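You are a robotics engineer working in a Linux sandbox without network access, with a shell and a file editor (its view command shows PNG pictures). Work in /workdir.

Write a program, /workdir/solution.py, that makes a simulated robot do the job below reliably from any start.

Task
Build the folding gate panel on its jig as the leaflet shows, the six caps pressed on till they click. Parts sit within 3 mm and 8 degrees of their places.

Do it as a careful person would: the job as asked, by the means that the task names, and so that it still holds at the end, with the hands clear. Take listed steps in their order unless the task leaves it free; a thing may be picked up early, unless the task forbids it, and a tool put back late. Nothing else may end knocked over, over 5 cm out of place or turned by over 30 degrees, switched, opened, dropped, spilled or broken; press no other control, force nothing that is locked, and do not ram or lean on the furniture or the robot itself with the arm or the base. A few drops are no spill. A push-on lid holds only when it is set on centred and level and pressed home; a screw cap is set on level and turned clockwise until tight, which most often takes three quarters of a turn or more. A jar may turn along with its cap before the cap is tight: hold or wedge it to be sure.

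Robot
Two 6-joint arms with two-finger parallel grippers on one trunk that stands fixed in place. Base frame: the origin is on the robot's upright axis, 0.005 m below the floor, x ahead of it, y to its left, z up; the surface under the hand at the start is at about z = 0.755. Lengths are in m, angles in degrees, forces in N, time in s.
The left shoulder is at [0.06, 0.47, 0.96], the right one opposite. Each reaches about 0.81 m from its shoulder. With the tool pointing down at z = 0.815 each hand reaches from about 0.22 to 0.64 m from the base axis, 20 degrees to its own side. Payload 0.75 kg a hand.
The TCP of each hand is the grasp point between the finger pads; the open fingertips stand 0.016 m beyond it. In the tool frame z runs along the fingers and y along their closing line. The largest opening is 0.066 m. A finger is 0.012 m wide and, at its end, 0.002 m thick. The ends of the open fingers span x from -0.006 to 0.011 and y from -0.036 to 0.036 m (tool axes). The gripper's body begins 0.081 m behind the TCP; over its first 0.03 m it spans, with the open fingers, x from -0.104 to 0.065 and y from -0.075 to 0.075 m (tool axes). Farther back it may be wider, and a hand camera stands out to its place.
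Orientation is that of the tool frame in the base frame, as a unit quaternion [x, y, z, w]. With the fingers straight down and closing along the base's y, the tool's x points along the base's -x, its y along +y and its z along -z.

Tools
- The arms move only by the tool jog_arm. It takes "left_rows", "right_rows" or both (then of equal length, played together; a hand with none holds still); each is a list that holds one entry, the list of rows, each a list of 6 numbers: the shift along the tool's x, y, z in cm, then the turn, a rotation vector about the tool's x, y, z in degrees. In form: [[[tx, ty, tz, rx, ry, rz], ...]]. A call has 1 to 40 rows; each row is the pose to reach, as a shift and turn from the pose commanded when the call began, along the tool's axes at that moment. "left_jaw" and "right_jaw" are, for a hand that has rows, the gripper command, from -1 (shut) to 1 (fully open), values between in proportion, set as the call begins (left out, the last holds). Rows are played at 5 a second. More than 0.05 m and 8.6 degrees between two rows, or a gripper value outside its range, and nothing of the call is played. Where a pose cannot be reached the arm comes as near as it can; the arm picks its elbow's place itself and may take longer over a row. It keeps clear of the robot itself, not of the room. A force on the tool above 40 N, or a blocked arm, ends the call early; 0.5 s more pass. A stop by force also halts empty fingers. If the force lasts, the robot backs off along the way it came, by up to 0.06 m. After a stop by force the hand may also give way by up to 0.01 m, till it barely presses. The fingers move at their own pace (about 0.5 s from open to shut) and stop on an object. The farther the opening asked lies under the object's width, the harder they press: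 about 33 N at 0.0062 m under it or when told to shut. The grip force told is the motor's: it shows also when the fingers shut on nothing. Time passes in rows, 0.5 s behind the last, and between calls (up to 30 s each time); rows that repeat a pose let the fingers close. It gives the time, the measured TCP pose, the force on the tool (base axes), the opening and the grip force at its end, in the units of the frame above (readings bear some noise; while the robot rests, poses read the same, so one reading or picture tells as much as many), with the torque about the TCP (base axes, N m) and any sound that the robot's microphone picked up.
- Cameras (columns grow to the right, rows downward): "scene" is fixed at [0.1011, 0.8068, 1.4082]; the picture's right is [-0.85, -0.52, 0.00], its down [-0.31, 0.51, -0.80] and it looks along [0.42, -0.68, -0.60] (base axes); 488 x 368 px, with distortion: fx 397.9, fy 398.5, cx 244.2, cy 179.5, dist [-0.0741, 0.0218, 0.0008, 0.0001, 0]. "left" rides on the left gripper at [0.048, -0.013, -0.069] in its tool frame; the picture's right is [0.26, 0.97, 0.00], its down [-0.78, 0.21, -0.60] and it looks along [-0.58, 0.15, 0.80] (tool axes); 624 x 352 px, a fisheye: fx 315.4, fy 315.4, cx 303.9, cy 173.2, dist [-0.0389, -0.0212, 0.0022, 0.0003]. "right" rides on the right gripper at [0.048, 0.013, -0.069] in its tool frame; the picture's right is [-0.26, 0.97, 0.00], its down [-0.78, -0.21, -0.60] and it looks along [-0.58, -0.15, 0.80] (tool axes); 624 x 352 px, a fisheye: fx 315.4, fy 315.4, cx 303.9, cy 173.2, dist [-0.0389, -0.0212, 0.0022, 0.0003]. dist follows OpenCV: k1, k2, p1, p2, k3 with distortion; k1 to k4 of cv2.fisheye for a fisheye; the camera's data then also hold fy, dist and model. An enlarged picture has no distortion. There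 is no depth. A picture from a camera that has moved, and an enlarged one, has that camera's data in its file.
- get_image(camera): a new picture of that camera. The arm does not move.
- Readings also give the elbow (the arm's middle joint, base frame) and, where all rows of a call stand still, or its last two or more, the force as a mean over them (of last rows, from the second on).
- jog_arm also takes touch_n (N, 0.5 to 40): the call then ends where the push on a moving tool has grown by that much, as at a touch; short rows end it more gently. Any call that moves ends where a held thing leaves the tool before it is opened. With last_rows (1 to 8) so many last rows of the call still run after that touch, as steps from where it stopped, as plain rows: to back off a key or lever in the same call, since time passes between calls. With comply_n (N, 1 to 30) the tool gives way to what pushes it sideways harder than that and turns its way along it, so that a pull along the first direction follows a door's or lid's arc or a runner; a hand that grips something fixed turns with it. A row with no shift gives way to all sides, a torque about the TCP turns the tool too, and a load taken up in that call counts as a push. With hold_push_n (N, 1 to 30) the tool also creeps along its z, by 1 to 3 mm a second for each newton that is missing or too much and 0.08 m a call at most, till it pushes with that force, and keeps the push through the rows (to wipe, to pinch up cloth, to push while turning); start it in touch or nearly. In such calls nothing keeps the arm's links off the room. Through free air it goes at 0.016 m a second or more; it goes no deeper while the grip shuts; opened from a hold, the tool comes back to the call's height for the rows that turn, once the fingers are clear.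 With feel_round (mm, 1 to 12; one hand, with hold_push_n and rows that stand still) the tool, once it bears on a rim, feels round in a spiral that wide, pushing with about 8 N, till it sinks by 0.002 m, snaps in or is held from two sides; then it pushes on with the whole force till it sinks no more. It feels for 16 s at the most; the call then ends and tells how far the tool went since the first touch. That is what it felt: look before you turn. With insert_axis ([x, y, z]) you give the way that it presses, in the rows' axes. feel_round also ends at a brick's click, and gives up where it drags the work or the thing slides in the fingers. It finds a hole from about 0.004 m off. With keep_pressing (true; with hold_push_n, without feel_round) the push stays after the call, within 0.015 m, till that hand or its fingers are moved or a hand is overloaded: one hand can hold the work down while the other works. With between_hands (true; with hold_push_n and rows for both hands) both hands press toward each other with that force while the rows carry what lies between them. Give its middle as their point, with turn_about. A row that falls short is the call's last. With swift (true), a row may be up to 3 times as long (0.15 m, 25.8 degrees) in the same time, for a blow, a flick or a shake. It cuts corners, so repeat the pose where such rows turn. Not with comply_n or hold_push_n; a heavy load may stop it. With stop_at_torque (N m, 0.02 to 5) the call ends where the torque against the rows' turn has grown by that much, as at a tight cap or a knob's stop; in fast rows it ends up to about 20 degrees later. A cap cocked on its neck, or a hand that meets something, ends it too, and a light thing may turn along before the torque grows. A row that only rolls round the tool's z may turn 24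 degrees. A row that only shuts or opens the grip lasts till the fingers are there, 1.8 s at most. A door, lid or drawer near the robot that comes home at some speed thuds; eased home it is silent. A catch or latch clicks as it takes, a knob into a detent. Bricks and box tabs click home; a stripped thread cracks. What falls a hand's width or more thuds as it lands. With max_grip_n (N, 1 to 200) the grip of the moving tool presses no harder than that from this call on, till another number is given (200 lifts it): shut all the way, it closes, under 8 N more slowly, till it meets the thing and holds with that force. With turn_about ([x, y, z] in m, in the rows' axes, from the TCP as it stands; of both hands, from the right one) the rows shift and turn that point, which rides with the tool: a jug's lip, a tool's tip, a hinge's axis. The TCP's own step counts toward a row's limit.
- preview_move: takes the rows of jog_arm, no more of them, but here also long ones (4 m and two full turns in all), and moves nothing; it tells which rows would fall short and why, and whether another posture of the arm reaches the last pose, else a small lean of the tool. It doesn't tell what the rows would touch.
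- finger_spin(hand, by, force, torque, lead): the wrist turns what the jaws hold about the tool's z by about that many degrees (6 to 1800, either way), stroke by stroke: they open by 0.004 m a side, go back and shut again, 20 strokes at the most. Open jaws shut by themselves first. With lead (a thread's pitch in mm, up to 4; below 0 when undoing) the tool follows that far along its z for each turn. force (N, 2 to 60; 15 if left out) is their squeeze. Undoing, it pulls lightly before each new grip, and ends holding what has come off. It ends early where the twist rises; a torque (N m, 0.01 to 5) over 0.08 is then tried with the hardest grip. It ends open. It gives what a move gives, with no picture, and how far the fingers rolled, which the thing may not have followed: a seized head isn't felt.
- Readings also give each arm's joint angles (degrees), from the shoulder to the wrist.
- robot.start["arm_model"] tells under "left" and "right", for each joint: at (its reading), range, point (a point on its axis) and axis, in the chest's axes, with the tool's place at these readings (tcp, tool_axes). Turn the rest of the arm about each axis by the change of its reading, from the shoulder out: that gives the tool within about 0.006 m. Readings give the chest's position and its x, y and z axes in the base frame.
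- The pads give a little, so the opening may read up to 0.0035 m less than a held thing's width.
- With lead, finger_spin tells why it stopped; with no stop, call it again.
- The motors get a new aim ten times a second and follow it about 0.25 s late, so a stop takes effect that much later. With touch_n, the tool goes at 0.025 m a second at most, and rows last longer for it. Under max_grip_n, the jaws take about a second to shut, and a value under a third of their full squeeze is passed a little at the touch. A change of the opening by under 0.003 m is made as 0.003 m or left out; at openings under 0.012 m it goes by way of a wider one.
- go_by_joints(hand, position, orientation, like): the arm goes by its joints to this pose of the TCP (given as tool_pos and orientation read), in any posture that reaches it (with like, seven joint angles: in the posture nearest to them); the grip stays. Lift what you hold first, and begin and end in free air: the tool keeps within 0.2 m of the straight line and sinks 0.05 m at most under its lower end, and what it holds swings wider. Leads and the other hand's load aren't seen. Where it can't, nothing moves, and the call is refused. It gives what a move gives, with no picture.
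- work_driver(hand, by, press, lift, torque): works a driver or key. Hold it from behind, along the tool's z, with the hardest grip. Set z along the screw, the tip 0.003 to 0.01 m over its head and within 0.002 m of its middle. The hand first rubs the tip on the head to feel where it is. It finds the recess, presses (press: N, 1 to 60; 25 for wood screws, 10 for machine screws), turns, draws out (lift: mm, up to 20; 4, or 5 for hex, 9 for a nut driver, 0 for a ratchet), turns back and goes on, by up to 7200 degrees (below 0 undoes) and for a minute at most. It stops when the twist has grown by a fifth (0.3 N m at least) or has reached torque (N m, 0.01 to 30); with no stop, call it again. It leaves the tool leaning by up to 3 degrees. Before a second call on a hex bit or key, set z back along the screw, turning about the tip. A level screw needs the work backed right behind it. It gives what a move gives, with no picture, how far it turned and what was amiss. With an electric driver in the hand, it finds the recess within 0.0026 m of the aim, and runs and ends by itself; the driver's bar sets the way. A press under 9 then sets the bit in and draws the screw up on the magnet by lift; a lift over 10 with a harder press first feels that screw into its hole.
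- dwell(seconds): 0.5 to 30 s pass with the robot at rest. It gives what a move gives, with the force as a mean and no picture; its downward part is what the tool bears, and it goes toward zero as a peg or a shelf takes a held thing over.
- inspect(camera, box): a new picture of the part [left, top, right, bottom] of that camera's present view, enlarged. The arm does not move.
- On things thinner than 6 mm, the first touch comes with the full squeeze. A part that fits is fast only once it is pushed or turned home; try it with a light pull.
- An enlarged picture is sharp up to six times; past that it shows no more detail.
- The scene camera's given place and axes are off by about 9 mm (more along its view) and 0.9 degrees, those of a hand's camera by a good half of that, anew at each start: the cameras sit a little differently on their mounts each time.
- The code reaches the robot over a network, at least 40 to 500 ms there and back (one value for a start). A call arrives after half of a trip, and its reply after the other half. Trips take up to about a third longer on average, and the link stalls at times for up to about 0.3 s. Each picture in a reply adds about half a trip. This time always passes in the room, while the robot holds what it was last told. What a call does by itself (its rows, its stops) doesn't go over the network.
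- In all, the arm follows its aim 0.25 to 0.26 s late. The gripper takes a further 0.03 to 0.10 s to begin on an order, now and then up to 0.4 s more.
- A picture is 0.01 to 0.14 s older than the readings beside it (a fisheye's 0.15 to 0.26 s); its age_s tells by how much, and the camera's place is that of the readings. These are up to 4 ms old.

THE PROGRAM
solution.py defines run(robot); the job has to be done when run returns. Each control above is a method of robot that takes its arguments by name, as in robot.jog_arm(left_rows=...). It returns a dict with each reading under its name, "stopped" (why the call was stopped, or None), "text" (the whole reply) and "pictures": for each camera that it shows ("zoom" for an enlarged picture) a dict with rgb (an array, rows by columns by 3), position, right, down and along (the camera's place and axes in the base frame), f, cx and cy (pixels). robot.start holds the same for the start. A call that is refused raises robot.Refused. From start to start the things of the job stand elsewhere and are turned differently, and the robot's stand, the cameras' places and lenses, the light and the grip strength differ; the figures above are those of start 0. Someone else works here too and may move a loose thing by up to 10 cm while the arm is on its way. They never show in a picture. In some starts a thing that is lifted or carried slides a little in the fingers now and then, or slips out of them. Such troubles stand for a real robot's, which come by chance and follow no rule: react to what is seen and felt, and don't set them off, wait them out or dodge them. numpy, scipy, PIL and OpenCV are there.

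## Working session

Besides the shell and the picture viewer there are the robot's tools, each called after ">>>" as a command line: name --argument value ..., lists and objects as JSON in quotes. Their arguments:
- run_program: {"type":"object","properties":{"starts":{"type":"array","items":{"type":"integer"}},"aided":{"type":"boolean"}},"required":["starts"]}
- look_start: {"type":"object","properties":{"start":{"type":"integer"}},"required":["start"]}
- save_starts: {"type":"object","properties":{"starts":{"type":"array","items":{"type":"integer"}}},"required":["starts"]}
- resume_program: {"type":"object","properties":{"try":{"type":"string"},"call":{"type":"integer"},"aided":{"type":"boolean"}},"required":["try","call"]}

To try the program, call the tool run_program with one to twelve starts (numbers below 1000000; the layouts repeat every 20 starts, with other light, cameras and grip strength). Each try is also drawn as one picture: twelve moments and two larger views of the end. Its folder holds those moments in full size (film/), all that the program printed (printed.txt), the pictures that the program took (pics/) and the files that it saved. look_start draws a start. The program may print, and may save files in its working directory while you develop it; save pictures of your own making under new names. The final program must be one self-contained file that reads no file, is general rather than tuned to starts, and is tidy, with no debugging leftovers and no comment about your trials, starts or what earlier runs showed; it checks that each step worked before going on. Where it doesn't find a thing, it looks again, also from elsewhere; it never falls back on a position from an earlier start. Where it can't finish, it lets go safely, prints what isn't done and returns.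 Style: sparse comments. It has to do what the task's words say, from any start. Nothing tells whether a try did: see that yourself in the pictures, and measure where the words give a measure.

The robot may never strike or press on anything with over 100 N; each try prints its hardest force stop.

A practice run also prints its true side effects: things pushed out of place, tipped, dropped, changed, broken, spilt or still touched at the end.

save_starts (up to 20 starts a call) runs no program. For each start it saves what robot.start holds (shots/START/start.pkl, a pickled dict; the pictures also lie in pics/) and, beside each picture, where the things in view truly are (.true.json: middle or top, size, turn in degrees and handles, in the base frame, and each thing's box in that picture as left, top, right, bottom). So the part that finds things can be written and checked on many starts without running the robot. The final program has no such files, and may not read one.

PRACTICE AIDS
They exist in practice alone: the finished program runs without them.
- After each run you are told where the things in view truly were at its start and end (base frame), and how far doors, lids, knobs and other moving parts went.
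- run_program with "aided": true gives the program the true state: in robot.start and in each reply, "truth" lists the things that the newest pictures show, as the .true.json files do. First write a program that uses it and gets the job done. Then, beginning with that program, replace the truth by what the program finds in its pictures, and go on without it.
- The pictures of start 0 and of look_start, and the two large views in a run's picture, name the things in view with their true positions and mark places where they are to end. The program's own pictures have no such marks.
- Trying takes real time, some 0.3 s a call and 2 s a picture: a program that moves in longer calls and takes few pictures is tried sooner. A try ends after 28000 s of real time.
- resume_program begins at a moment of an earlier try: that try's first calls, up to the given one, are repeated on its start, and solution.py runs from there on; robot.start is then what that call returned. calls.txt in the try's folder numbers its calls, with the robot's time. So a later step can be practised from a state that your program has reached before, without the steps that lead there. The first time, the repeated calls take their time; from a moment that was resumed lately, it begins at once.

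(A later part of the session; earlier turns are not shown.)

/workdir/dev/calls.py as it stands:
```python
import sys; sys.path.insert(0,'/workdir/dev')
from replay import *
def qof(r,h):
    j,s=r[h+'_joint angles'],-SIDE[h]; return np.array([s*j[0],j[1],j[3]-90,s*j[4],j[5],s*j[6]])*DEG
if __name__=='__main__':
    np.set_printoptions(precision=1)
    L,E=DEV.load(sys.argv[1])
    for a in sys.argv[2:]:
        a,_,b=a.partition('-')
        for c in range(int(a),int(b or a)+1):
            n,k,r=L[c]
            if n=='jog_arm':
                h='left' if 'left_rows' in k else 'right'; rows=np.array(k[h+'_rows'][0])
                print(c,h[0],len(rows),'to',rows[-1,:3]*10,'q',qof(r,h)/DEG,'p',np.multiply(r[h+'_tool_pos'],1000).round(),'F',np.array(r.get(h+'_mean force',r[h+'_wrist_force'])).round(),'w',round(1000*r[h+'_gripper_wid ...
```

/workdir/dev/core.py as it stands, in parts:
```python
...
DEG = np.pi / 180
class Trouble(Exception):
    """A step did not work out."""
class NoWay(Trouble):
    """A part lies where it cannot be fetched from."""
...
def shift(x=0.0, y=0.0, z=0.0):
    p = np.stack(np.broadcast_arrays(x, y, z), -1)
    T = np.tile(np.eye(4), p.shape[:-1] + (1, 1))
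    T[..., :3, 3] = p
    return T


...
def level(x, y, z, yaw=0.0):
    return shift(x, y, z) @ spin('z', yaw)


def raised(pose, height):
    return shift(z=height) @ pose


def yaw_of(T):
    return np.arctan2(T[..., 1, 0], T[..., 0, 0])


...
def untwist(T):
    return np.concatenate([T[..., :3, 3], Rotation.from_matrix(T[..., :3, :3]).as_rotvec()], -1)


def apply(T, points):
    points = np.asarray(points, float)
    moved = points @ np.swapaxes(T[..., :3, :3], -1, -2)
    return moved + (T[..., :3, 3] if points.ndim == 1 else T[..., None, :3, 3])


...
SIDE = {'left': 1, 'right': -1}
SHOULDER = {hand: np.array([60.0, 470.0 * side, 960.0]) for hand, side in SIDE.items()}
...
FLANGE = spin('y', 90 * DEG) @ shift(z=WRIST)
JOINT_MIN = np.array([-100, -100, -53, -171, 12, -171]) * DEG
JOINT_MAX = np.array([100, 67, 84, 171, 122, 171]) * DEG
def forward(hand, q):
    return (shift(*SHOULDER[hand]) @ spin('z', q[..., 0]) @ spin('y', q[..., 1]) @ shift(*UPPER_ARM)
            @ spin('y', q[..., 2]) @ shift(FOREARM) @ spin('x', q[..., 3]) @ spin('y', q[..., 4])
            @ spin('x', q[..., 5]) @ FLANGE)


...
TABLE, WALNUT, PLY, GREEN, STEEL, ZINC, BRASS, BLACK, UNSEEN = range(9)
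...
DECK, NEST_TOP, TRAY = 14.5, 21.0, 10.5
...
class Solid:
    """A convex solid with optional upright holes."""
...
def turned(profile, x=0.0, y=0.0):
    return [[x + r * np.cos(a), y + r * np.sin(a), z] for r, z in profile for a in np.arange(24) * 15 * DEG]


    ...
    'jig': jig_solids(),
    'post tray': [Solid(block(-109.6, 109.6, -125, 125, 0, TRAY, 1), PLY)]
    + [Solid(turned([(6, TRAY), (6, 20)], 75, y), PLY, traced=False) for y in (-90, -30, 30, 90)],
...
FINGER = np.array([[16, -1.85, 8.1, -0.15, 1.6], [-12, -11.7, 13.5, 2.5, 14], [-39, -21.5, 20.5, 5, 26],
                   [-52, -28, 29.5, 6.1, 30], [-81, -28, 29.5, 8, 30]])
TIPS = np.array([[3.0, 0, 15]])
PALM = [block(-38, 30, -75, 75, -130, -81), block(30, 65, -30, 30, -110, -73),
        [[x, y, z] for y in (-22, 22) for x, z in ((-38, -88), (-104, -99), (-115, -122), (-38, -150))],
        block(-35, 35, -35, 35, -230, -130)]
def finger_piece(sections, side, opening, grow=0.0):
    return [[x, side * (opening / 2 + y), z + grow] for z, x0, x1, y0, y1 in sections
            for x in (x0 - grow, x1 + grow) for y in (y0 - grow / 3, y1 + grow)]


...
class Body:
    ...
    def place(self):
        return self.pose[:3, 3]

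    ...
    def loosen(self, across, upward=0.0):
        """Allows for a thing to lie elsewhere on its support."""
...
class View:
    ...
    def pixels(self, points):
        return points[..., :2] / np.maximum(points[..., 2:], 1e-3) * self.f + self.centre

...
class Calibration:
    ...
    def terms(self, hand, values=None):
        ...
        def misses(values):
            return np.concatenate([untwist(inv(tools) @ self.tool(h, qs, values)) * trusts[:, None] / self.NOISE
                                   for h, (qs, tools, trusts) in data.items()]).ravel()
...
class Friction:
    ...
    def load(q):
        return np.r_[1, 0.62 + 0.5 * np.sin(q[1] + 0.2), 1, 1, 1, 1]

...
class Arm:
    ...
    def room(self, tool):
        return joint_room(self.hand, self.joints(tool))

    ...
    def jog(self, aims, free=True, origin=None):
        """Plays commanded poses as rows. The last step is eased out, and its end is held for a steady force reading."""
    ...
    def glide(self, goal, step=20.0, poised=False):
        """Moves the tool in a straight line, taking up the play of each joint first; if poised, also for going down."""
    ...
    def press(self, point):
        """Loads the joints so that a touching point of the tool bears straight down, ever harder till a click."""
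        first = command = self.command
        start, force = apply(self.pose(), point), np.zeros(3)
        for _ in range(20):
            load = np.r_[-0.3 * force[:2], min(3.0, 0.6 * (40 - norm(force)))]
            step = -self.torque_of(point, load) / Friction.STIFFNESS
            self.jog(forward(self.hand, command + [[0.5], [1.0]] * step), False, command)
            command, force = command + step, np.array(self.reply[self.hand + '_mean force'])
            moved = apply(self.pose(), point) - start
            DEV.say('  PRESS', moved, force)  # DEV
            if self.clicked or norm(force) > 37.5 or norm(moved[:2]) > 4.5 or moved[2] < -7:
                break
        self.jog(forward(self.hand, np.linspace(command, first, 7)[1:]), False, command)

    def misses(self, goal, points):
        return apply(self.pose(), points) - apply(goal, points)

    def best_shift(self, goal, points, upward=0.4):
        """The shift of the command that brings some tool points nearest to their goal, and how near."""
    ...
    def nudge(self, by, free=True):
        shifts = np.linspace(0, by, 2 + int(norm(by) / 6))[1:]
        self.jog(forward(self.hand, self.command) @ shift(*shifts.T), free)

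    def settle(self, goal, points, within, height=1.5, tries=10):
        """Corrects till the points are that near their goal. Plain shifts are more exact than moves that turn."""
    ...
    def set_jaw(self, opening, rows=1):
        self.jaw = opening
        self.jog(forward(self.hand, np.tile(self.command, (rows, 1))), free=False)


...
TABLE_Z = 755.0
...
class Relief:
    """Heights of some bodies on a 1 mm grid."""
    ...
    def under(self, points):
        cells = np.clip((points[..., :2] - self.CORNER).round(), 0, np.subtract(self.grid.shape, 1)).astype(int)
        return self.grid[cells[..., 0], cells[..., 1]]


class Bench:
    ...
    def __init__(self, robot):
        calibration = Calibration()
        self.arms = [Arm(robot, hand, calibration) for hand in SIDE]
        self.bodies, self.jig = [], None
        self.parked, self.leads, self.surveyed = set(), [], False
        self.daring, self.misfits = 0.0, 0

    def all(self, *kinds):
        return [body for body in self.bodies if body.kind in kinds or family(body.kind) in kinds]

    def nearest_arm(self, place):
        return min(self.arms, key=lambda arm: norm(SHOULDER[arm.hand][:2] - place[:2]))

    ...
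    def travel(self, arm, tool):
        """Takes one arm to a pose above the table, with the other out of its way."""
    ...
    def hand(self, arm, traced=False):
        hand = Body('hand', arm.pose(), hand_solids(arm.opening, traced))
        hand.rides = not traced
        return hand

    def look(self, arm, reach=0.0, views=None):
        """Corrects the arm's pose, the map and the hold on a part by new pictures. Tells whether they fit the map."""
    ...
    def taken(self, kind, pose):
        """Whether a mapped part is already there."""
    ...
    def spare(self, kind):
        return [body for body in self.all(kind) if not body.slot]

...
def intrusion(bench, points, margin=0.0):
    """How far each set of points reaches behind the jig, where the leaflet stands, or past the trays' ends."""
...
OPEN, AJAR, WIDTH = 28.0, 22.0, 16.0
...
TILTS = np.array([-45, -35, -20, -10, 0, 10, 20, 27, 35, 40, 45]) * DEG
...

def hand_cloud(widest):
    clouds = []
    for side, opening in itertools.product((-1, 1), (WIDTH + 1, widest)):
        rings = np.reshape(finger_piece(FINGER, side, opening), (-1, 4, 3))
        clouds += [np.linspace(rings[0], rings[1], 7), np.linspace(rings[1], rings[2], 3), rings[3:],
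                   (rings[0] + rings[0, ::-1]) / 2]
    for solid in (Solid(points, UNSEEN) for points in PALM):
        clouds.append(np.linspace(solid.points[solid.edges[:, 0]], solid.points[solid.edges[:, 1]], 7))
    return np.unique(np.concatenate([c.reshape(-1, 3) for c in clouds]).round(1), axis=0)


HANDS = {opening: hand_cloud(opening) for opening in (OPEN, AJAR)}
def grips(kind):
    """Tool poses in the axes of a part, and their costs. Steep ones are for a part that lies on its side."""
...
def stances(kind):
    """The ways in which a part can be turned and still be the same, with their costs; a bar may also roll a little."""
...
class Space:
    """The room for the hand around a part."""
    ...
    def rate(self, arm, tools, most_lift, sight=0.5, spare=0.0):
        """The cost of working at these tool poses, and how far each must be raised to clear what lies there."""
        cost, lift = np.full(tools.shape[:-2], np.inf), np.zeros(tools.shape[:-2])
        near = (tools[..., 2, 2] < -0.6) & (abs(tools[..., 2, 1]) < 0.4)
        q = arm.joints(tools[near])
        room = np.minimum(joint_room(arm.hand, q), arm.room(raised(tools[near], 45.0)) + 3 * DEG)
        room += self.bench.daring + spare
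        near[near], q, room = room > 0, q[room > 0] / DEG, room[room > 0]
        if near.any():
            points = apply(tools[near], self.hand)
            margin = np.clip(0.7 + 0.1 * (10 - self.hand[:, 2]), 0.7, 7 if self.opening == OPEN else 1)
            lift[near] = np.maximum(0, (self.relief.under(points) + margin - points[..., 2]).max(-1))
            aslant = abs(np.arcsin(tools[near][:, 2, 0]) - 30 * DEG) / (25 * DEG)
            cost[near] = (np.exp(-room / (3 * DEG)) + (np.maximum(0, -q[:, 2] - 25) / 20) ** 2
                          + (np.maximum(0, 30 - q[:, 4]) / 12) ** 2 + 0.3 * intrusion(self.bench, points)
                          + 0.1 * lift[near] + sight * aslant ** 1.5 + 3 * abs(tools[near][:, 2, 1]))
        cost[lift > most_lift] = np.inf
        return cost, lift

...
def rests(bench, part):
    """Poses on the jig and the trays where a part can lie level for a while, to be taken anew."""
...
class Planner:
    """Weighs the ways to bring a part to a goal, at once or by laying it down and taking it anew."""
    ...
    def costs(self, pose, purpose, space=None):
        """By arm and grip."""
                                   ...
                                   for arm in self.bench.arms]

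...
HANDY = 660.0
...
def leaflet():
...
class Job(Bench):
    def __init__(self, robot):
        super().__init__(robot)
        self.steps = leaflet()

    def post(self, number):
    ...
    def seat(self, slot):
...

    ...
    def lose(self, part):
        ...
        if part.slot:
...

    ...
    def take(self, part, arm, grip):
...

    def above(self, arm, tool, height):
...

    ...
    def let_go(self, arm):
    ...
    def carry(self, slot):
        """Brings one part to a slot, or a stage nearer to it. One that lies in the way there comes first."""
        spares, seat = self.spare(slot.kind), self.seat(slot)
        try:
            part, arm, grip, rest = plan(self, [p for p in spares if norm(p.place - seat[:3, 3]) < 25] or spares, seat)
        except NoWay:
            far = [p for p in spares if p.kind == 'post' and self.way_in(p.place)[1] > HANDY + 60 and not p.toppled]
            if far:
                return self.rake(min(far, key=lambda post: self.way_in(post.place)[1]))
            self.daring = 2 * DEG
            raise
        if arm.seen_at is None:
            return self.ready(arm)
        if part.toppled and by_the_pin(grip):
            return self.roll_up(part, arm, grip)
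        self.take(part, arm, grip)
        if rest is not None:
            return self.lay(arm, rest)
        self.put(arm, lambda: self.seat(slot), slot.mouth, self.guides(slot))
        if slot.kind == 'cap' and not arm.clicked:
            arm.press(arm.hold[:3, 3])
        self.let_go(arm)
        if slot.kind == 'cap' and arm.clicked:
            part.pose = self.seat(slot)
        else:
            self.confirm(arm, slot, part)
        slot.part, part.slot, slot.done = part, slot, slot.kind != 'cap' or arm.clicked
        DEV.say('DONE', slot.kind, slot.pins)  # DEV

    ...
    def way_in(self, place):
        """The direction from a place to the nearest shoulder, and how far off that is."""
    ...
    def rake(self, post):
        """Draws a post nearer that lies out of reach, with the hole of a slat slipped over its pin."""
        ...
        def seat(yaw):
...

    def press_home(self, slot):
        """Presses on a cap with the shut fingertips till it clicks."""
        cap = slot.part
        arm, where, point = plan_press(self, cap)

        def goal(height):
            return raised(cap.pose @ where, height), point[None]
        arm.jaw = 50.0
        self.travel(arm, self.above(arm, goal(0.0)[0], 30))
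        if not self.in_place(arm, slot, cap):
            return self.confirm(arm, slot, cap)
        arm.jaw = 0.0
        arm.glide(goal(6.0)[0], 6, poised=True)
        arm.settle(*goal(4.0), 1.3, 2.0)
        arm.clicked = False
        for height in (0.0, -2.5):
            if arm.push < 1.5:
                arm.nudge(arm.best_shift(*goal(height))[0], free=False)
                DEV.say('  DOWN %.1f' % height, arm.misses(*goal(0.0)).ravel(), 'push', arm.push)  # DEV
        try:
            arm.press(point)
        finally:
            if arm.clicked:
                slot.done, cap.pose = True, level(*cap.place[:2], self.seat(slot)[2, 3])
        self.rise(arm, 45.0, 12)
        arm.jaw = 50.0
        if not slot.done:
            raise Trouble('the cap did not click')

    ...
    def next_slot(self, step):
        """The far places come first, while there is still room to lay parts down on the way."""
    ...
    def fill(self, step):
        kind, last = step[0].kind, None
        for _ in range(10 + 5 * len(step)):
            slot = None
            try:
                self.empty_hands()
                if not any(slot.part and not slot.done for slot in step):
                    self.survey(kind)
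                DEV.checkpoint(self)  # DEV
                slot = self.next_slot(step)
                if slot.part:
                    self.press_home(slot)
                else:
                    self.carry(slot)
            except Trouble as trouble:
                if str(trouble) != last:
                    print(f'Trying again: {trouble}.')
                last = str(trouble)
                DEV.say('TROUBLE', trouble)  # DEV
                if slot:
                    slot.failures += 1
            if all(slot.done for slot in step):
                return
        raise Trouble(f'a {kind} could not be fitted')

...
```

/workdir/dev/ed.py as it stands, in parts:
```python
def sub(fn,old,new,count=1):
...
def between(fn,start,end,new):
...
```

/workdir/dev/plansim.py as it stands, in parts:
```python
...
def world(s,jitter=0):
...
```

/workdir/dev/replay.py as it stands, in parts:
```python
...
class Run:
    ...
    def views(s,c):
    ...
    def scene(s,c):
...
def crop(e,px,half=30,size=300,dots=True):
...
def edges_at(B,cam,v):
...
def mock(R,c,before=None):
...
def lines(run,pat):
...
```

View /tmp/l.png

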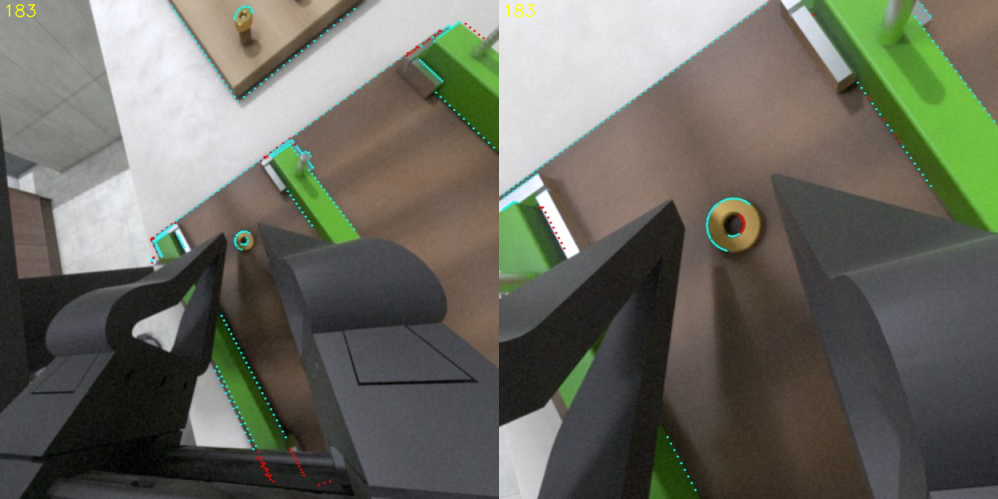

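```bash
cd /workdir && python - <<'E'
import sys; sys.path.insert(0,'dev')
from replay import *
np.set_printoptions(precision=1,suppress=True,linewidth=150)
R=Run('030_start35')
for c in (183,)+tuple(c for c in R.looks if 631<c<642):
    job,a,V=mock(R,c)
    sp=min(job.all('spacer'),key=lambda b:norm(b.place-a.T[:3,3]))
    low=apply(a.T,HANDS[OPEN])[:,2].min()-sp.place[2]
    T=raised(a.T,-low+.7)
    print(c,'tip above foot',low,'tilt',np.arccos(-T[2,2])/DEG)
    for p in job.all('post'):
        for y in (-85,85):
            pt=apply(inv(T)@p.pose,[0,y,31]); d=[(Solid(s,UNSEEN).planes@np.r_[pt,1]).max() for s in PALM]
            if min(d)<15: print('  pin in tool',pt,np.array(d))
print(len(HANDS[OPEN]))
import json,glob,os
sh=np.array([[60,470],[60,-470.]])
rows=[]
for d in glob.glob('shots/*'):
    s=int(os.path.basename(d)); things={}
    for f in glob.glob(d+'/pics/*.true.json'):
        for t in json.load(open(f))['things']:
            if 'centre' in t: things[(t['name'],tuple(t['centre']))]=t
    r={}
    for (n,p),t in things.items():
        r.setdefault(n.split()[-1],[]).append(np.linalg.norm(np.array(p[:2])*1000-sh,axis=1).min())
    rows.append((max(r.get('spacer',[0])),s,len(r.get('spacer',[])),max(r.get('post',[0])),max(r.get('cap',[0])),max(r.get('slat',[0])),r.get('jig',[0])[0]))
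for r in sorted(rows)[::-1][:12]: print(np.round(r).astype(int))
print(len(rows),[r[1] for r in rows if r[2]<4])
E
```

```text
183 tip above foot 10.522263011516088 tilt 39.99490866586505
  pin in tool [-108.9   -6.9 -113.4] [ 70.9 138.9  -1.8  73.9]
637 tip above foot 62.484437368638396 tilt 39.315463536893546
640 tip above foot 6.862425592405884 tilt 39.76516058780272
452
[782  45   4 836 505 480 553]
[782  25   4 836 505 480 553]
[747  36   4 777 613 584 596]
[733   4   4 655 516 423 499]
[ 724 5006    3  854  644  556  580]
[707  41   4 739 512 471 430]
[707  21   4 739 512 471 430]
[707   1   4 739 512 471 430]
[686  29   4 783 488 455 533]
[ 669 5004    4  568  335  328  425]
[ 667 5010    4  734  668  585  540]
[ 663 5012    4  678  557  541  490]
80 [39, 5001, 5015, 42, 5006, 2, 52, 18]
```

```bash
cd /workdir && python - <<'E' && echo ok
import sys; sys.path.insert(0,'dev')
from replay import *
R=Run('030_start25'); out=[]
cs=[c for c,l in lines('030_start25','PLAN spacer')]
print(cs)
for c in R.looks:
    if not cs[1]<c<cs[1]+20: continue
    B,cam=R.scene(c); V=R.views(c); t=next(b for b in B if b.kind=='post tray')
    for v in V[1:]:
        for y in (-90,-30,30,90):
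            px=v.pixels(apply(inv(cam)@t.pose,[75,y,18]))
            if (abs(px-312)<290).all() and norm(apply(inv(cam)@t.pose,[75,y,18]))<190:
                im=crop(edges_at(B,cam,v),px,55,260,False); 
                for u in v.pixels(apply(inv(cam)@t.pose,turned([(6,TRAY),(6,20)],75,y))): cv2.circle(im,tuple(((u-px)*260/110+130).astype(int)),1,(0,255,255),-1)
                out.append(im)
cv2.imwrite('/tmp/l.png',np.hstack(out[:5])[...,::-1]);print(len(out))
E
grep "PLAN\|TROUBLE" runs/030_start25/dev.txt | cut -c1-100 | uniq | head -20;  grep "PLAN post\|TROUBLE" runs/030_start24/dev.txt | cut -c1-100
```

```text
[267, 303]
9
ok
[21 39s] PLAN post right tilt -50 off -85pin cost 23.35 rest [62.5  66.67 14.5   0.39]
[54 122s] PLAN post right tilt 35 off 4 cost 0.4 
[83 168s] PLAN plain slat right tilt 27 off 3 cost 6.85 
[151 296s] PLAN post right tilt 45 off -33 cost 10.6 
[185 365s] PLAN plain slat right tilt 45 off -9 cost 8.06 
[235 479s] PLAN post right tilt 45 off -33 cost 10.08 
[267 536s] PLAN spacer right tilt 35 off 4 cost 6.97 
[303 593s] PLAN spacer right tilt 40 off 3 cost 7.83 
[339 657s] PLAN riveted slat right tilt 35 off 28 cost 8.5 
[374 721s] PLAN riveted slat right tilt 20 off 3 cost 7.11 
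[408 781s] PLAN plain slat right tilt 27 off 27 cost 8.01 
[448 852s] PLAN plain slat right tilt 27 off 27 cost 6.84 
[483 910s] TROUBLE no arm can bring a spacer to its place
[27 56s] PLAN post right tilt 27 off -9 cost 12.46 
[59 127s] PLAN post right tilt 35 off 85pin cost 15.37 rest [93.75 33.33 14.5   1.96]
[89 207s] PLAN post right tilt 27 off 3 cost 0.1 
[129 278s] PLAN post right tilt 45 off 85pin cost 16.65 rest [125.    -0.    14.5    2.75]
[163 366s] PLAN post right tilt 27 off 3 cost 0.1 
[177 394s] TROUBLE the post slipped out
[184 408s] PLAN post right tilt 27 off 3 cost 0.1 
```

View /tmp/l.png

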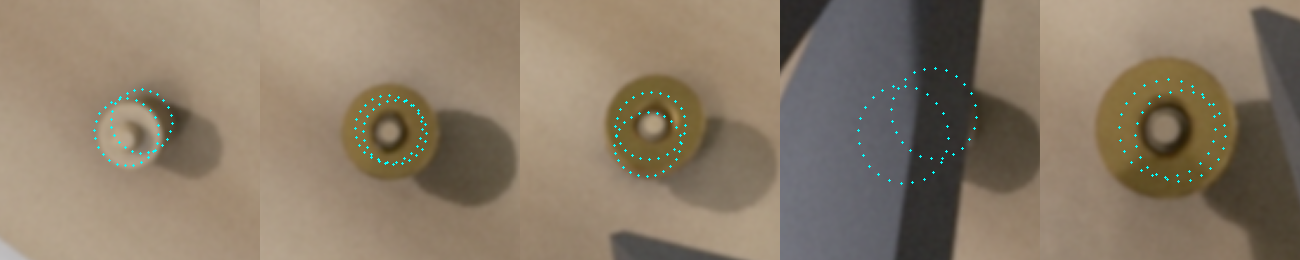

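```bash
cd /workdir && cat dev/plansim.py | head -60; cat dev/ed.py
```

```text
import os; os.environ['OMP_NUM_THREADS']=os.environ['OPENBLAS_NUM_THREADS']='1'
import sys,time; sys.path.insert(0,'/workdir/dev')
from offline import *
def world(s,jitter=0):
    rng=np.random.default_rng(s); j=Job(Fake(s)); T=truth(s); C=j.arms[0].calibration; C.values=rng.normal(0,.8,len(C.values)); C.values[:4]=0
    t=[t for t in T if 'jig' in t['name']][0]; C.values[2]=(755-t['foot_top_z'][0]*1000)/12
    c=np.multiply(t['centre'],1000); W=level(c[0]+jitter*rng.uniform(-1,1),c[1]+jitter*rng.uniform(-2,2),0,jitter*rng.uniform(-.3,.3)*DEG)@shift(-c[0],-c[1])
    j.jig=Body('jig',W@level(*c[:2],TABLE_Z,t['yaw']*DEG)); j.bodies=[j.jig]
    for bar,small,z,zs in(('post','spacer',TRAY,20),('slat','cap',20.5,TRAY)):
        P=[x for x in T if x['name'].endswith(bar)]; F=level(*np.mean([x['centre'][:2] for x in P],0)*1000,TABLE_Z,P[0]['yaw']*DEG)
        sm=np.mean([x['centre'] for x in T if small in x['name']],0)*1000
        if apply(inv(F),sm)[0]<0: F=F@spin('z',np.pi)
        F=F@shift(31.5); j.bodies.append(Body(bar+' tray',W@F))
        j.bodies+=[Body(x['name'] if bar=='slat' else bar,W@level(*np.multiply(x['centre'][:2],1000),TABLE_Z+z,x['yaw']*DEG)) for x in P]
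        j.bodies+=[Body(small,W@F@shift(75,y,zs)) for y in(-90,-30,30,90)] if bar=='post' else [Body(small,W@F@shift(85+rng.uniform(-15,15),y+rng.uniform(-10,10),zs)) for y in np.linspace(-105,105,6)]
    if s%20 in(8,17) or s%7==0:
        b=min(j.all('cap'),key=lambda b:b.place[0]); y=np.sign(apply(inv(W@F),b.place)[1]); b.pose=W@F@level(85,y*133.5,0,y*np.pi/2)@on_its_side('cap')[0]
    if s%5==2:
        b=j.all('post')[s%3%len(j.all('post'))]; b.pose=b.pose@on_its_side('post')[s%2]
    return j
def sim(s):
    j=world(s,JIT); S=[]; DEV.say=lambda *a:S.append(a); out=[]; t=time.process_time(); relays=0
    for slot in (j.next_slot(step) for step in j.steps for _ in step):
        for _ in range(8):
            try: part,arm,grip,rest=plan(j,j.spare(slot.kind),j.seat(slot))
            except Trouble: out+=['!']*(out[-1:]!=['!']); continue
            if S[-1][4]>11: out.append('%s%s%s/%s=%.0f'%(slot.kind[:2],'^'*bool(part.toppled),*S[-1][3].split()[1:4:2],S[-1][4]))
            if rest is None: part.pose=j.seat(slot); part.slot=slot; slot.part=part; slot.done=True; break
            part.pose=rest if not .7<rest[2,2]<.99 else rest@inv(LEANING); part.moves+=1; relays+=1
        else: out.append('FAIL '+slot.kind); break
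        if slot.kind=='cap':
            try: plan_press(j,part)
            except Trouble: out.append('NOPRESS')
    return '%d r%d %.0fs '%(s,relays,time.process_time()-t)+' '.join(out)
if __name__=='__main__':
    JIT=float(sys.argv[1]); print('\n'.join(multiprocessing.Pool(2).map(sim,eval(sys.argv[2]),1)))
def sub(fn,old,new,count=1):
    p='/workdir/src/'+fn; s=open(p).read()
    assert s.count(old)==count,(fn,s.count(old),old[:60]); open(p,'w').write(s.replace(old,new))
def between(fn,start,end,new):
    p='/workdir/src/'+fn; s=open(p).read(); assert s.count(start)==1,(fn,s.count(start),start)
    a=s.index(start); b=s.index(end,a+1) if end else len(s); open(p,'w').write(s[:a]+new+s[b:])
```

```bash
cd /workdir && cat > /tmp/e.py <<'E'
import sys; sys.path.insert(0,'/workdir/dev')
from ed import *
between('e_plan.py','def hand_cloud(widest):','HANDS = ','''def wireframe(solid, count):
    return np.linspace(*solid.points[solid.edges[:, :2].T], count).reshape(-1, 3)


def hand_cloud(widest):
    """Points on the hand. On its lower faces they are so close that no pin fits between them."""
    clouds = [wireframe(Solid(points, UNSEEN), 7) for points in PALM]
    sheets = [(np.reshape(PALM[2], (2, 4, 3)), 8, (11, 5))]
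    for side, edge in itertools.product((-1, 1), (0, 1)):
        shut, wide = [np.reshape(finger_piece(FINGER, side, opening), (-1, 2, 2, 3)) for opening in (WIDTH + 1, widest)]
        sheets.append(((shut[:, edge, 0], wide[:, edge, 1]), 5, (7, 6, 4)))
        clouds.append([shut[0, :, 0].mean(0), wide[0, :, 1].mean(0)])
    for borders, columns, rows in sheets:
        lines = np.linspace(*borders, columns)
        clouds += [np.linspace(lines[:, k], lines[:, k + 1], count).reshape(-1, 3) for k, count in enumerate(rows)]
    return np.unique(np.concatenate(clouds).round(1), axis=0)


''')
sub('e_plan.py','''        cost[lift > most_lift] = np.inf
''','''            for failed in self.bench.mishaps:
                cost[near] += 3 * np.exp(-norm((tools[near] - failed)[:, :2] / [0.3, 0.3, 0.3, 25], axis=(1, 2)) ** 2)
        cost[lift > most_lift] = np.inf
''')
sub('d_map.py','''        self.daring, self.misfits = 0.0, 0
''','''        self.daring, self.misfits, self.mishaps = 0.0, 0, []
''')
sub('f_task.py','''                if slot:
                    slot.failures += 1
''','''                self.mishaps += [arm.pose() for arm in self.arms if arm not in self.parked]
                if slot:
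                    slot.failures += 1
''')
open('/workdir/src/e_plan.py','a').write('''

def plan_shift(bench, arm, tray, spacer):
    """The hold on a bare peg of the tray, and the small turn and slide of it, that bring a spacer nearest."""
    space, jig = Space(bench, spacer, AJAR), Relief([bench.jig], 6)
    rim = wireframe(tray.solids[0], 25)
    holds = (stances('cap')[0][:, None] @ grips('cap')[0][:len(TILTS)]).reshape(-1, 4, 4)
    options = []
    for peg in (solid.middle for solid in tray.solids[1:]):
        tools = tray.pose @ shift(*peg[:2], TRAY) @ holds
        first = space.rate(arm, tools, 0.0)[0] + (np.inf if bench.taken('spacer', tray.pose @ shift(*peg)) else 0)
        for pull in turned([(length, 0) for length in range(20, 90, 10)]):
            # The tray trails behind the peg, and turns as it does so.
            moved = level(*peg + pull, np.cross(peg, pull)[2] / (peg @ peg + 100 ** 2)) @ shift(*-peg)
            if (norm(moved[:3, 3]) < 38 and abs(yaw_of(moved)) < 20 * DEG
                    and jig.under(apply(tray.pose @ moved, rim)).max() == TABLE_Z):
                moved = tray.pose @ moved @ inv(tray.pose)
                beyond = norm((apply(moved, spacer.place) - SHOULDER[arm.hand])[:2]) - 700
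                cost = first + space.rate(arm, moved @ tools, 20.0)[0] + max(beyond, 0) / 2 + norm(pull) / 50
                options.append((cost.min(), inv(tray.pose) @ tools[cost.argmin()], moved))
    cost, where, moved = min(options, key=lambda option: option[0], default=(np.inf, None, None))
    if not np.isfinite(cost):
        raise NoWay('the tray cannot be drawn nearer')
    DEV.say('PLAN shift', cost, untwist(inv(tray.pose) @ moved @ tray.pose)[[0, 1, 5]], 'peg', where[:2, 3], 'r', norm((spacer.place - SHOULDER[arm.hand])[:2]), norm((apply(moved, spacer.place) - SHOULDER[arm.hand])[:2]))  # DEV
    return where, moved
''')
sub('f_task.py','''        self.steps = leaflet()
''','''        self.steps, self.tray_shifted = leaflet(), False
''')
between('f_task.py','''        except NoWay:
            far =''','''        if arm.seen_at is None:''','''        except NoWay:
            far = sorted((p for p in spares if self.way_in(p.place)[1] > HANDY + 50 and not p.toppled),
                         key=lambda p: self.way_in(p.place)[1])
            if far and slot.kind == 'post':
                return self.rake(far[0])
            self.daring = 2 * DEG
            if far and slot.kind == 'spacer' and not self.tray_shifted:
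                return self.shift_tray(far[-1])
            raise
''')
sub('f_task.py','''    def press_home(self, slot):''','''    def shift_tray(self, spacer):
        """Draws the tray a little by a bare peg, to bring a spacer within reach."""
        arm, (tray,) = self.nearest_arm(spacer.place), self.all('post tray')
        where, moved = plan_shift(self, arm, tray, spacer)
        arm.jaw = 50.0
        self.travel(arm, self.above(arm, tray.pose @ where, 60))
        tray.loosen(2)
        if not self.look(arm, 5) or tray.astray:
            raise Trouble('the tray is not where it should be')
        arm.jaw = OPEN
        for goal in raised(tray.pose @ where, np.array([14.0, 0.0])):
            arm.glide(raised(goal, 2.0), 8, poised=True)
            arm.settle(goal, TIPS, 1.5)
        arm.set_jaw(0.0, rows=2)
        if not 8 < arm.opening < 14:
            raise Trouble('the fingers missed the peg')
        start, self.tray_shifted = arm.pose(), True
        arm.glide(moved @ start, 5)
        DEV.say('  DRAG', arm.misses(moved @ start, TIPS)[0], arm.opening)  # DEV
        arm.nudge(arm.best_shift(moved @ start, TIPS)[0], free=False)
        DEV.say('  DRAG', arm.misses(moved @ start, TIPS)[0], arm.opening)  # DEV
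        arm.glide(arm.pose())
        pose = arm.pose() @ inv(start) @ tray.pose
        tray.pose = level(*pose[:2, 3], TABLE_Z, yaw_of(pose))
        for part in self.spare('spacer'):
            self.lose(part)
        self.let_go(arm)

    def press_home(self, slot):''')
sub('f_task.py','''        try:
            arm.press(point)
        finally:
            if arm.clicked:
                slot.done, cap.pose = True, level(*cap.place[:2], self.seat(slot)[2, 3])
''','''        arm.press(point)
        if arm.clicked:
            slot.done, cap.pose = True, level(*cap.place[:2], self.seat(slot)[2, 3])
''')
sub('c_arm.py','''            self.jog(forward(self.hand, command + [[0.5], [1.0]] * step), False, command)
''','''            try:
                self.jog(forward(self.hand, command + [[0.5], [1.0]] * step), False, command)
            except Trouble:
                if self.clicked:
                    return
                raise
''')
E
python /tmp/e.py && python dev/build.py && python dev/undef.py dev/core.py && cat > /tmp/t.py <<'E'
import sys; sys.path.insert(0,'/workdir/dev')
from plansim import *
np.set_printoptions(precision=2,suppress=True,linewidth=150)
DEV.say=lambda *a:print(*a)
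print(len(HANDS[OPEN]))
for s in (25,36,4,5006,21):
    j=world(s); sp=sorted(j.all('spacer'),key=lambda p:j.way_in(p.place)[1])
    for b in j.all('post')+sp[:2]: j.bodies.remove(b)
    t=time.process_time()
    try: plan_shift(j,j.nearest_arm(sp[-1].place),j.all('post tray')[0],sp[-1])
    except Trouble as e: print(e)
    print(s,time.process_time()-t,[Planner(j,p).take.min() for p in sp[2:]])
E
python /tmp/t.py
```

```text
unused ['run'] []
686
PLAN shift 14.077281220493035 [  8.53 -34.1   -0.22] peg [ 79.81 -38.33] r 781.9627117683322 724.8530218951161
25 1.05410531 [np.float64(8.939009806925881), np.float64(inf)]
PLAN shift 0.9071124959568053 [ 15.86 -27.46  -0.15] peg [ 77.56 -37.03] r 749.1811293643104 699.9236436126122
36 1.500018263 [np.float64(6.922961960938543), np.float64(inf)]
PLAN shift 0.9925120844282007 [ 17.98 -32.79  -0.08] peg [ 82.03 -92.56] r 733.3450588126539 694.5340994570805
4 1.1622553629999994 [np.float64(6.966552789488015), np.float64(8.184598543294573)]
PLAN shift 5.057240607391536 [  8.53 -34.1   -0.22] peg [ 82.37 -34.26] r 755.5673873659719 705.5692817454794
5006 1.1863737719999996 [np.float64(7.591921941403921), np.float64(inf)]
PLAN shift 0.4421831094456693 [ 11.51 -16.08  -0.02] peg [ 75.   -96.06] r 707.0915783681781 685.453127545554
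21 2.1224165729999998 [np.float64(6.148840936327301), np.float64(7.3659425311082005)]
```

```bash
cd /workdir && time python dev/plansim.py 0 "list(range(20))+[20,22,26,27,29,30,31,32,33,35,36,38]" | cut -c1-150
```

```text
Still running in the background as job /tmp/bash_jobs.1000/2a99fd81765d (pid 9674).
```

```bash
cat /tmp/bash_jobs.1000/2a99fd81765d/stdout | cut -c1-130; cat /tmp/bash_jobs.1000/2a99fd81765d/stderr | tail -4
```

```text
0 r6 40s po40/-21=12 sp27/3=12 pl27/3=14 ca^-45/-3=17
1 r1 28s po35/-44=13 po-45/-85pin=22
2 r6 60s po^-50/85pin=23 pl27/3=13 sp40/3=14
3 r6 64s ri20/15=11 pl-10/22=12
4 r3 59s po35/-32=13 po35/-8=11 po35/-8=13
5 r2 29s 
6 r6 60s sp27/3=11
7 r5 54s po^-45/85pin=23 ca^70/2=19
8 r6 63s ca^110/2=21 ca^70/2=17
9 r4 51s 
10 r4 55s 
11 r3 70s ri35/4=12 ri27/3=11 ! FAIL spacer
12 r3 39s po20/3=12 po^70/-85pin=23
13 r6 69s ri45/-9=11 ri20/15=11 pl-20/21=14 sp35/4=11
14 r5 68s ca^70/2=18
15 r3 20s po45/-57=15 sp27/3=11 pl27/3=12
16 r4 50s 
17 r6 58s po^70/-85pin=23 ca^110/2=21 ca^70/2=17
18 r4 48s 
19 r4 51s 
20 r5 38s po35/-20=11 sp27/3=12 pl27/3=14
22 r6 53s po^70/-85pin=23 pl27/3=14 sp40/3=15
26 r4 41s 
27 r4 45s po^-45/85pin=23
29 r2 32s po35/85pin=15 po40/85pin=16 ! FAIL post
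30 r6 57s pl35/16=12
31 r3 45s pl0/36=11
32 r3 33s po27/3=12 po^70/-85pin=23 pl27/15=12
33 r6 61s pl27/-9=11
35 r4 23s po45/-57=16 sp27/3=11 pl40/3=12 ca^-55/-1=18
36 r1 12s po45/-45=11 po45/85pin=17 ! FAIL post
38 r4 45s 

real	13m12.840s
user	23m44.675s
sys	1m37.781s
```

```bash
cd /workdir && cat > /tmp/t.py <<'E'
import sys; sys.path.insert(0,'/workdir/dev')
from plansim import *
np.set_printoptions(precision=2,suppress=True,linewidth=150)
j=world(11); DEV.say=lambda *a:None
for step in j.steps[:5]:
    for _ in step:
        slot=j.next_slot(step)
        if step is j.steps[4]:
            P=[Planner(j,p) for p in j.spare('spacer')]
            print(slot.pins,j.seat(slot)[:3,3],[norm((j.seat(slot)[:3,3]-SHOULDER[h])[:2]) for h in SIDE],[p.take.min(1) for p in P],P[0].costs(j.seat(slot),'fit').min(1))
            R=rests(j,P[0].part)
            for r in R: print(apply(inv(j.jig.pose),r[:3,3]),P[0].costs(r,'lay').min(1),P[0].costs(r,'take').min(1)) if np.isfinite(P[0].costs(r,'lay').min(1)).all() else None
            print(len(R))
        part=j.spare(slot.kind)[0]; part.pose=j.seat(slot); part.slot=slot; slot.part=part; slot.done=True
E
python /tmp/t.py
```

```text
((1, 1),) [634.13 -21.6  787.5 ] [np.float64(755.8396470996129), np.float64(728.4869073277164)] [array([6.02,  inf]), array([6.02,  inf])] [inf inf]
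[ -62.5 -100.    14.5] [0.39 0.79] [0.39 0.79]
[  62.5 -100.    14.5] [0.39 0.39] [0.39 0.39]
[ 62.5  -66.67  14.5 ] [0.39 0.41] [0.39 0.41]
99
((-1, -1),) [415.87 187.6  787.5 ] [np.float64(454.3065351415637), np.float64(747.713063850097)] [array([6.02,  inf])] [0.45  inf]
[ -62.5 -100.    14.5] [0.39 0.79] [0.39 0.79]
[  62.5 -100.    14.5] [0.39 0.39] [0.39 0.39]
[ 62.5  -66.67  14.5 ] [0.39 0.41] [0.39 0.41]
101
```

```bash
cd /workdir && cat > /tmp/t.py <<'E'
import sys; sys.path.insert(0,'/workdir/dev')
from plansim import *
np.set_printoptions(precision=1,suppress=True,linewidth=170)
j=world(11); DEV.say=lambda *a:None
for step in j.steps[:4]:
    for slot in step:
        part=j.spare(slot.kind)[0]; part.pose=j.seat(slot); part.slot=slot; slot.part=part; slot.done=True
slot=j.steps[4][1]; seat=j.seat(slot); arm=j.arms[1]
j.daring=1
out=seat[:2,3]-SHOULDER['right'][:2]; b=np.arctan2(out[1],out[0])
for kind,up in(('spacer',0),('cap',4)):
  sp=Space(j,j.spare(kind)[0]); G=grips(kind)[0]
  for g,t in zip(G,TILTS):
    if abs(t)<25*DEG: continue
    H=np.arange(-25,26,5)*DEG
    tools=level(*seat[:3,3]+[0,0,up],b+H-90*DEG+np.pi*(t<0))@g
    c,l=sp.rate(arm,tools,99)
    print(kind,round(t/DEG),'room',arm.room(tools)[::2]/DEG,(arm.room(raised(tools,45.))/DEG+3)[5:6],'lift',l)
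print(arm.calibration.terms('right')[1](np.array([0,1,-.7,0,.5,0]))/DEG)
E
python /tmp/t.py; grep "PLAN" runs/024_start11/dev.txt | cut -c1-80 | tail -22 | head -12
```

```text
spacer -45 room [-7.9 -3.  -1.1 -1.2 -3.2 -8.2] [6.3] lift [3.7 3.7 3.7 3.7 3.7 3.7 3.7 3.7 3.7 3.7 3.7]
spacer -35 room [-57.3 -57.3 -57.3 -57.3 -57.3 -57.3] [-54.3] lift [0. 0. 0. 0. 0. 0. 0. 0. 0. 0. 0.]
spacer 27 room [-57.3 -57.3 -57.3 -57.3 -57.3 -57.3] [-54.3] lift [0. 0. 0. 0. 0. 0. 0. 0. 0. 0. 0.]
spacer 35 room [-57.3 -57.3 -23.2 -22.6 -57.3 -57.3] [-54.3] lift [0.  0.  0.  0.  3.7 3.7 3.7 0.  0.  0.  0. ]
spacer 40 room [-57.3  -6.1  -3.7  -3.7  -6.1 -57.3] [-8.4] lift [0.  3.7 3.7 3.7 3.7 3.7 3.7 3.7 3.7 3.7 0. ]
spacer 45 room [-6.5 -2.  -0.1 -0.1 -2.  -6.4] [-8.1] lift [9.7 9.7 3.7 3.7 3.7 3.7 3.7 3.7 3.7 3.7 3.7]
cap -45 room [-6.9 -2.  -0.1 -0.1 -2.1 -7.1] [7.1] lift [0. 0. 0. 0. 0. 0. 0. 0. 0. 0. 0.]
cap -35 room [-57.3 -57.3 -57.3 -57.3 -57.3 -57.3] [-54.3] lift [0. 0. 0. 0. 0. 0. 0. 0. 0. 0. 0.]
cap 27 room [-57.3 -57.3 -57.3 -57.3 -57.3 -57.3] [-54.3] lift [0. 0. 0. 0. 0. 0. 0. 0. 0. 0. 0.]
cap 35 room [-57.3 -57.3 -57.3 -57.3 -57.3 -57.3] [-54.3] lift [0. 0. 0. 0. 0. 0. 0. 0. 0. 0. 0.]
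cap 40 room [-57.3  -5.2  -2.7  -2.7  -5.1 -57.3] [-8.4] lift [0. 0. 0. 0. 0. 0. 0. 0. 0. 0. 0.]
cap 45 room [-5.4 -0.9  0.9  0.9 -0.9 -5.3] [-8.2] lift [0. 0. 0. 0. 0. 0. 0. 0. 0. 0. 0.]
[-1.3 -3.8 -1.2 -1.5 -2.6 -3. ]
[659 923s] PLAN plain slat right tilt 40 off -10 cost 6.62 
[704 986s] PLAN spacer left tilt 27 off 2 cost 6.04 rest [-62.5 100.   14.5  -0.
[736 1031s] PLAN spacer right tilt 40 off 2 cost 2.63 
[801 1142s] PLAN spacer left tilt 27 off 2 cost 0.47 
[838 1191s] PLAN cap right tilt 27 off 2 cost 3.15 rest [-62.5 100.   14.5  -0. 
[873 1239s] PLAN cap left tilt 27 off 2 cost 0.1 
[912 1292s] PLAN press left tilt 20 cost 0.3
[923 1307s] PLAN cap right tilt 27 off 2 cost 3.27 rest [-62.5 100.   14.5  -0. 
[949 1346s] PLAN cap left tilt 35 off 2 cost 0.23 
[987 1402s] PLAN press left tilt 35 cost 0.6
[999 1419s] PLAN cap right tilt 27 off 2 cost 3.15 rest [-62.5 100.   14.5  -0. 
[1003 1429s] PLAN cap right tilt 27 off 2 cost 3.15 rest [-62.5 100.   14.5  -0.
```

```bash
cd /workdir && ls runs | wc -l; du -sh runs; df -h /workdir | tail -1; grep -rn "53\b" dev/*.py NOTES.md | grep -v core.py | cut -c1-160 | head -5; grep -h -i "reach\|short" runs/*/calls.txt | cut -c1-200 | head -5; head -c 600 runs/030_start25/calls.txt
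```

```text
68
7.4G	runs
/dev/vda        252G   11G   71G  13% /
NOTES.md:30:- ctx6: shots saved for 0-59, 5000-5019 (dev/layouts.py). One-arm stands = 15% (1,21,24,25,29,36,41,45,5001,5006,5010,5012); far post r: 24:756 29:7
1 0.1 s get_image
2 0.5 s get_image
3 2.0 s jog_arm
4 7.2 s jog_arm
5 14.2 s jog_arm
6 14.4 s inspect
7 14.8 s inspect
8 15.2 s inspect
9 20.2 s jog_arm
10 20.4 s inspect
11 20.8 s inspect
12 21.2 s inspect
13 25.8 s jog_arm
14 26.0 s inspect
15 26.4 s inspect
16 30.7 s jog_arm
17 30.9 s inspect
18 31.3 s inspect
19 39.1 s jog_arm
20 39.4 s inspect
21 39.7 s inspect
22 61.3 s jog_arm
23 61.5 s inspect
24 61.9 s inspect
25 65.3 s jog_arm
26 65.6 s inspect
27 66.0 s inspect
28 68.5 s jog_arm
29 70.5 s jog_arm
30 72.3 s jog_arm
31 74.1 s jog_arm
32 76.2 s jog_arm
33 78.2 s jog_arm
34 80.0 s jog_a
```

```bash
cd /workdir && python - <<'E'
import sys,glob,os; sys.path.insert(0,'dev')
from replay import *
np.set_printoptions(precision=1,suppress=True,linewidth=170)
for r in ['030_start25','030_start20','030_start24','029_start5006','024_start11']:
    L,E=DEV.load(r); rows=[]
    for c,x in (L.items() if isinstance(L,dict) else enumerate(L)):
        rep=x[2] if x and len(x)>2 and isinstance(x[2],dict) else None
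        if rep and 'right_joint angles' in rep:
            rows.append((min(rep['right_joint angles'][3],rep['left_joint angles'][3])-90,c,rep.get('text','')[:0]))
    print(r,sorted(rows)[:3])
L,E=DEV.load('030_start25'); print(L[22][2]['text'][:300])
E
python dev/calls.py 030_start25 19-22 | cut -c1-150
```

```text
030_start25 [(-64.6, 0, ''), (-64.1, 3, ''), (-54.8, 449, '')]
030_start20 [(-48.4, 708, ''), (-48.3, 709, ''), (-47.5, 707, '')]
030_start24 [(-65.7, 0, ''), (-65.1, 3, ''), (-48.2, 42, '')]
029_start5006 [(-67.2, 0, ''), (-66.7, 3, ''), (-49.5, 25, '')]
024_start11 [(-48.6, 771, ''), (-48.6, 785, ''), (-48.4, 770, '')]
time_s: 61.3
left_tool_pos: [0.3175, 0.4405, 1.0818]
left_orientation: [-0.428, 0.899, -0.042, 0.081]
left_wrist_force: [7.2, -1.3, 5.3]
left_mean force: [6.84, -1.49, 5.45]
left_ft_torque: [-0.02, 0.29, 0.01]
left_gripper_width: 0.0661
left_grip_force: 0.1
left_joint angles: [7.3, -25.7, 0.0, 111.4
19 r 27 to [-175.7 -572.3 -119.1] q [  11.8   51.   -44.5  -10.2   50.1 -161.2] p [ 730. -357.  904.] F [-22.  -5.  -1.] w 66 []
22 r 25 to [ -6.8 -38.   32.6] q [  3.9  59.7 -49.1  44.8  48.9 -65.1] p [ 744. -317.  875.] F [-5. -0.  3.] w 50 []
```

```bash
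cd /workdir && python - <<'E'
import sys; sys.path.insert(0,'/workdir/dev')
from ed import *
sub('a_geo.py','[-100, -100, -53,','[-100, -100, -58,')
sub('e_plan.py','''(np.maximum(0, -q[:, 2] - 25) / 20) ** 2
                          + (np.maximum(0, 30 - q[:, 4]) / 12) ** 2 + 0.3 * intrusion(self.bench, points)
                          + 0.1 * lift[near] + sight * aslant ** 1.5 + 3 * abs(tools[near][:, 2, 1]))''','''(np.maximum(0, -q[:, 2] - 25) / 20) ** 2
                          + np.maximum(0, -q[:, 2] - 51) + (np.maximum(0, 30 - q[:, 4]) / 12) ** 2
                          + 0.3 * intrusion(self.bench, points) + 0.1 * lift[near]
                          + sight * aslant ** 1.5 + 3 * abs(tools[near][:, 2, 1]))''')
E
python dev/build.py dev && python dev/undef.py dev/core.py; rm -rf runs/00[2-9]_* runs/01[0-8]_*
```

```text
unused ['run'] []
```

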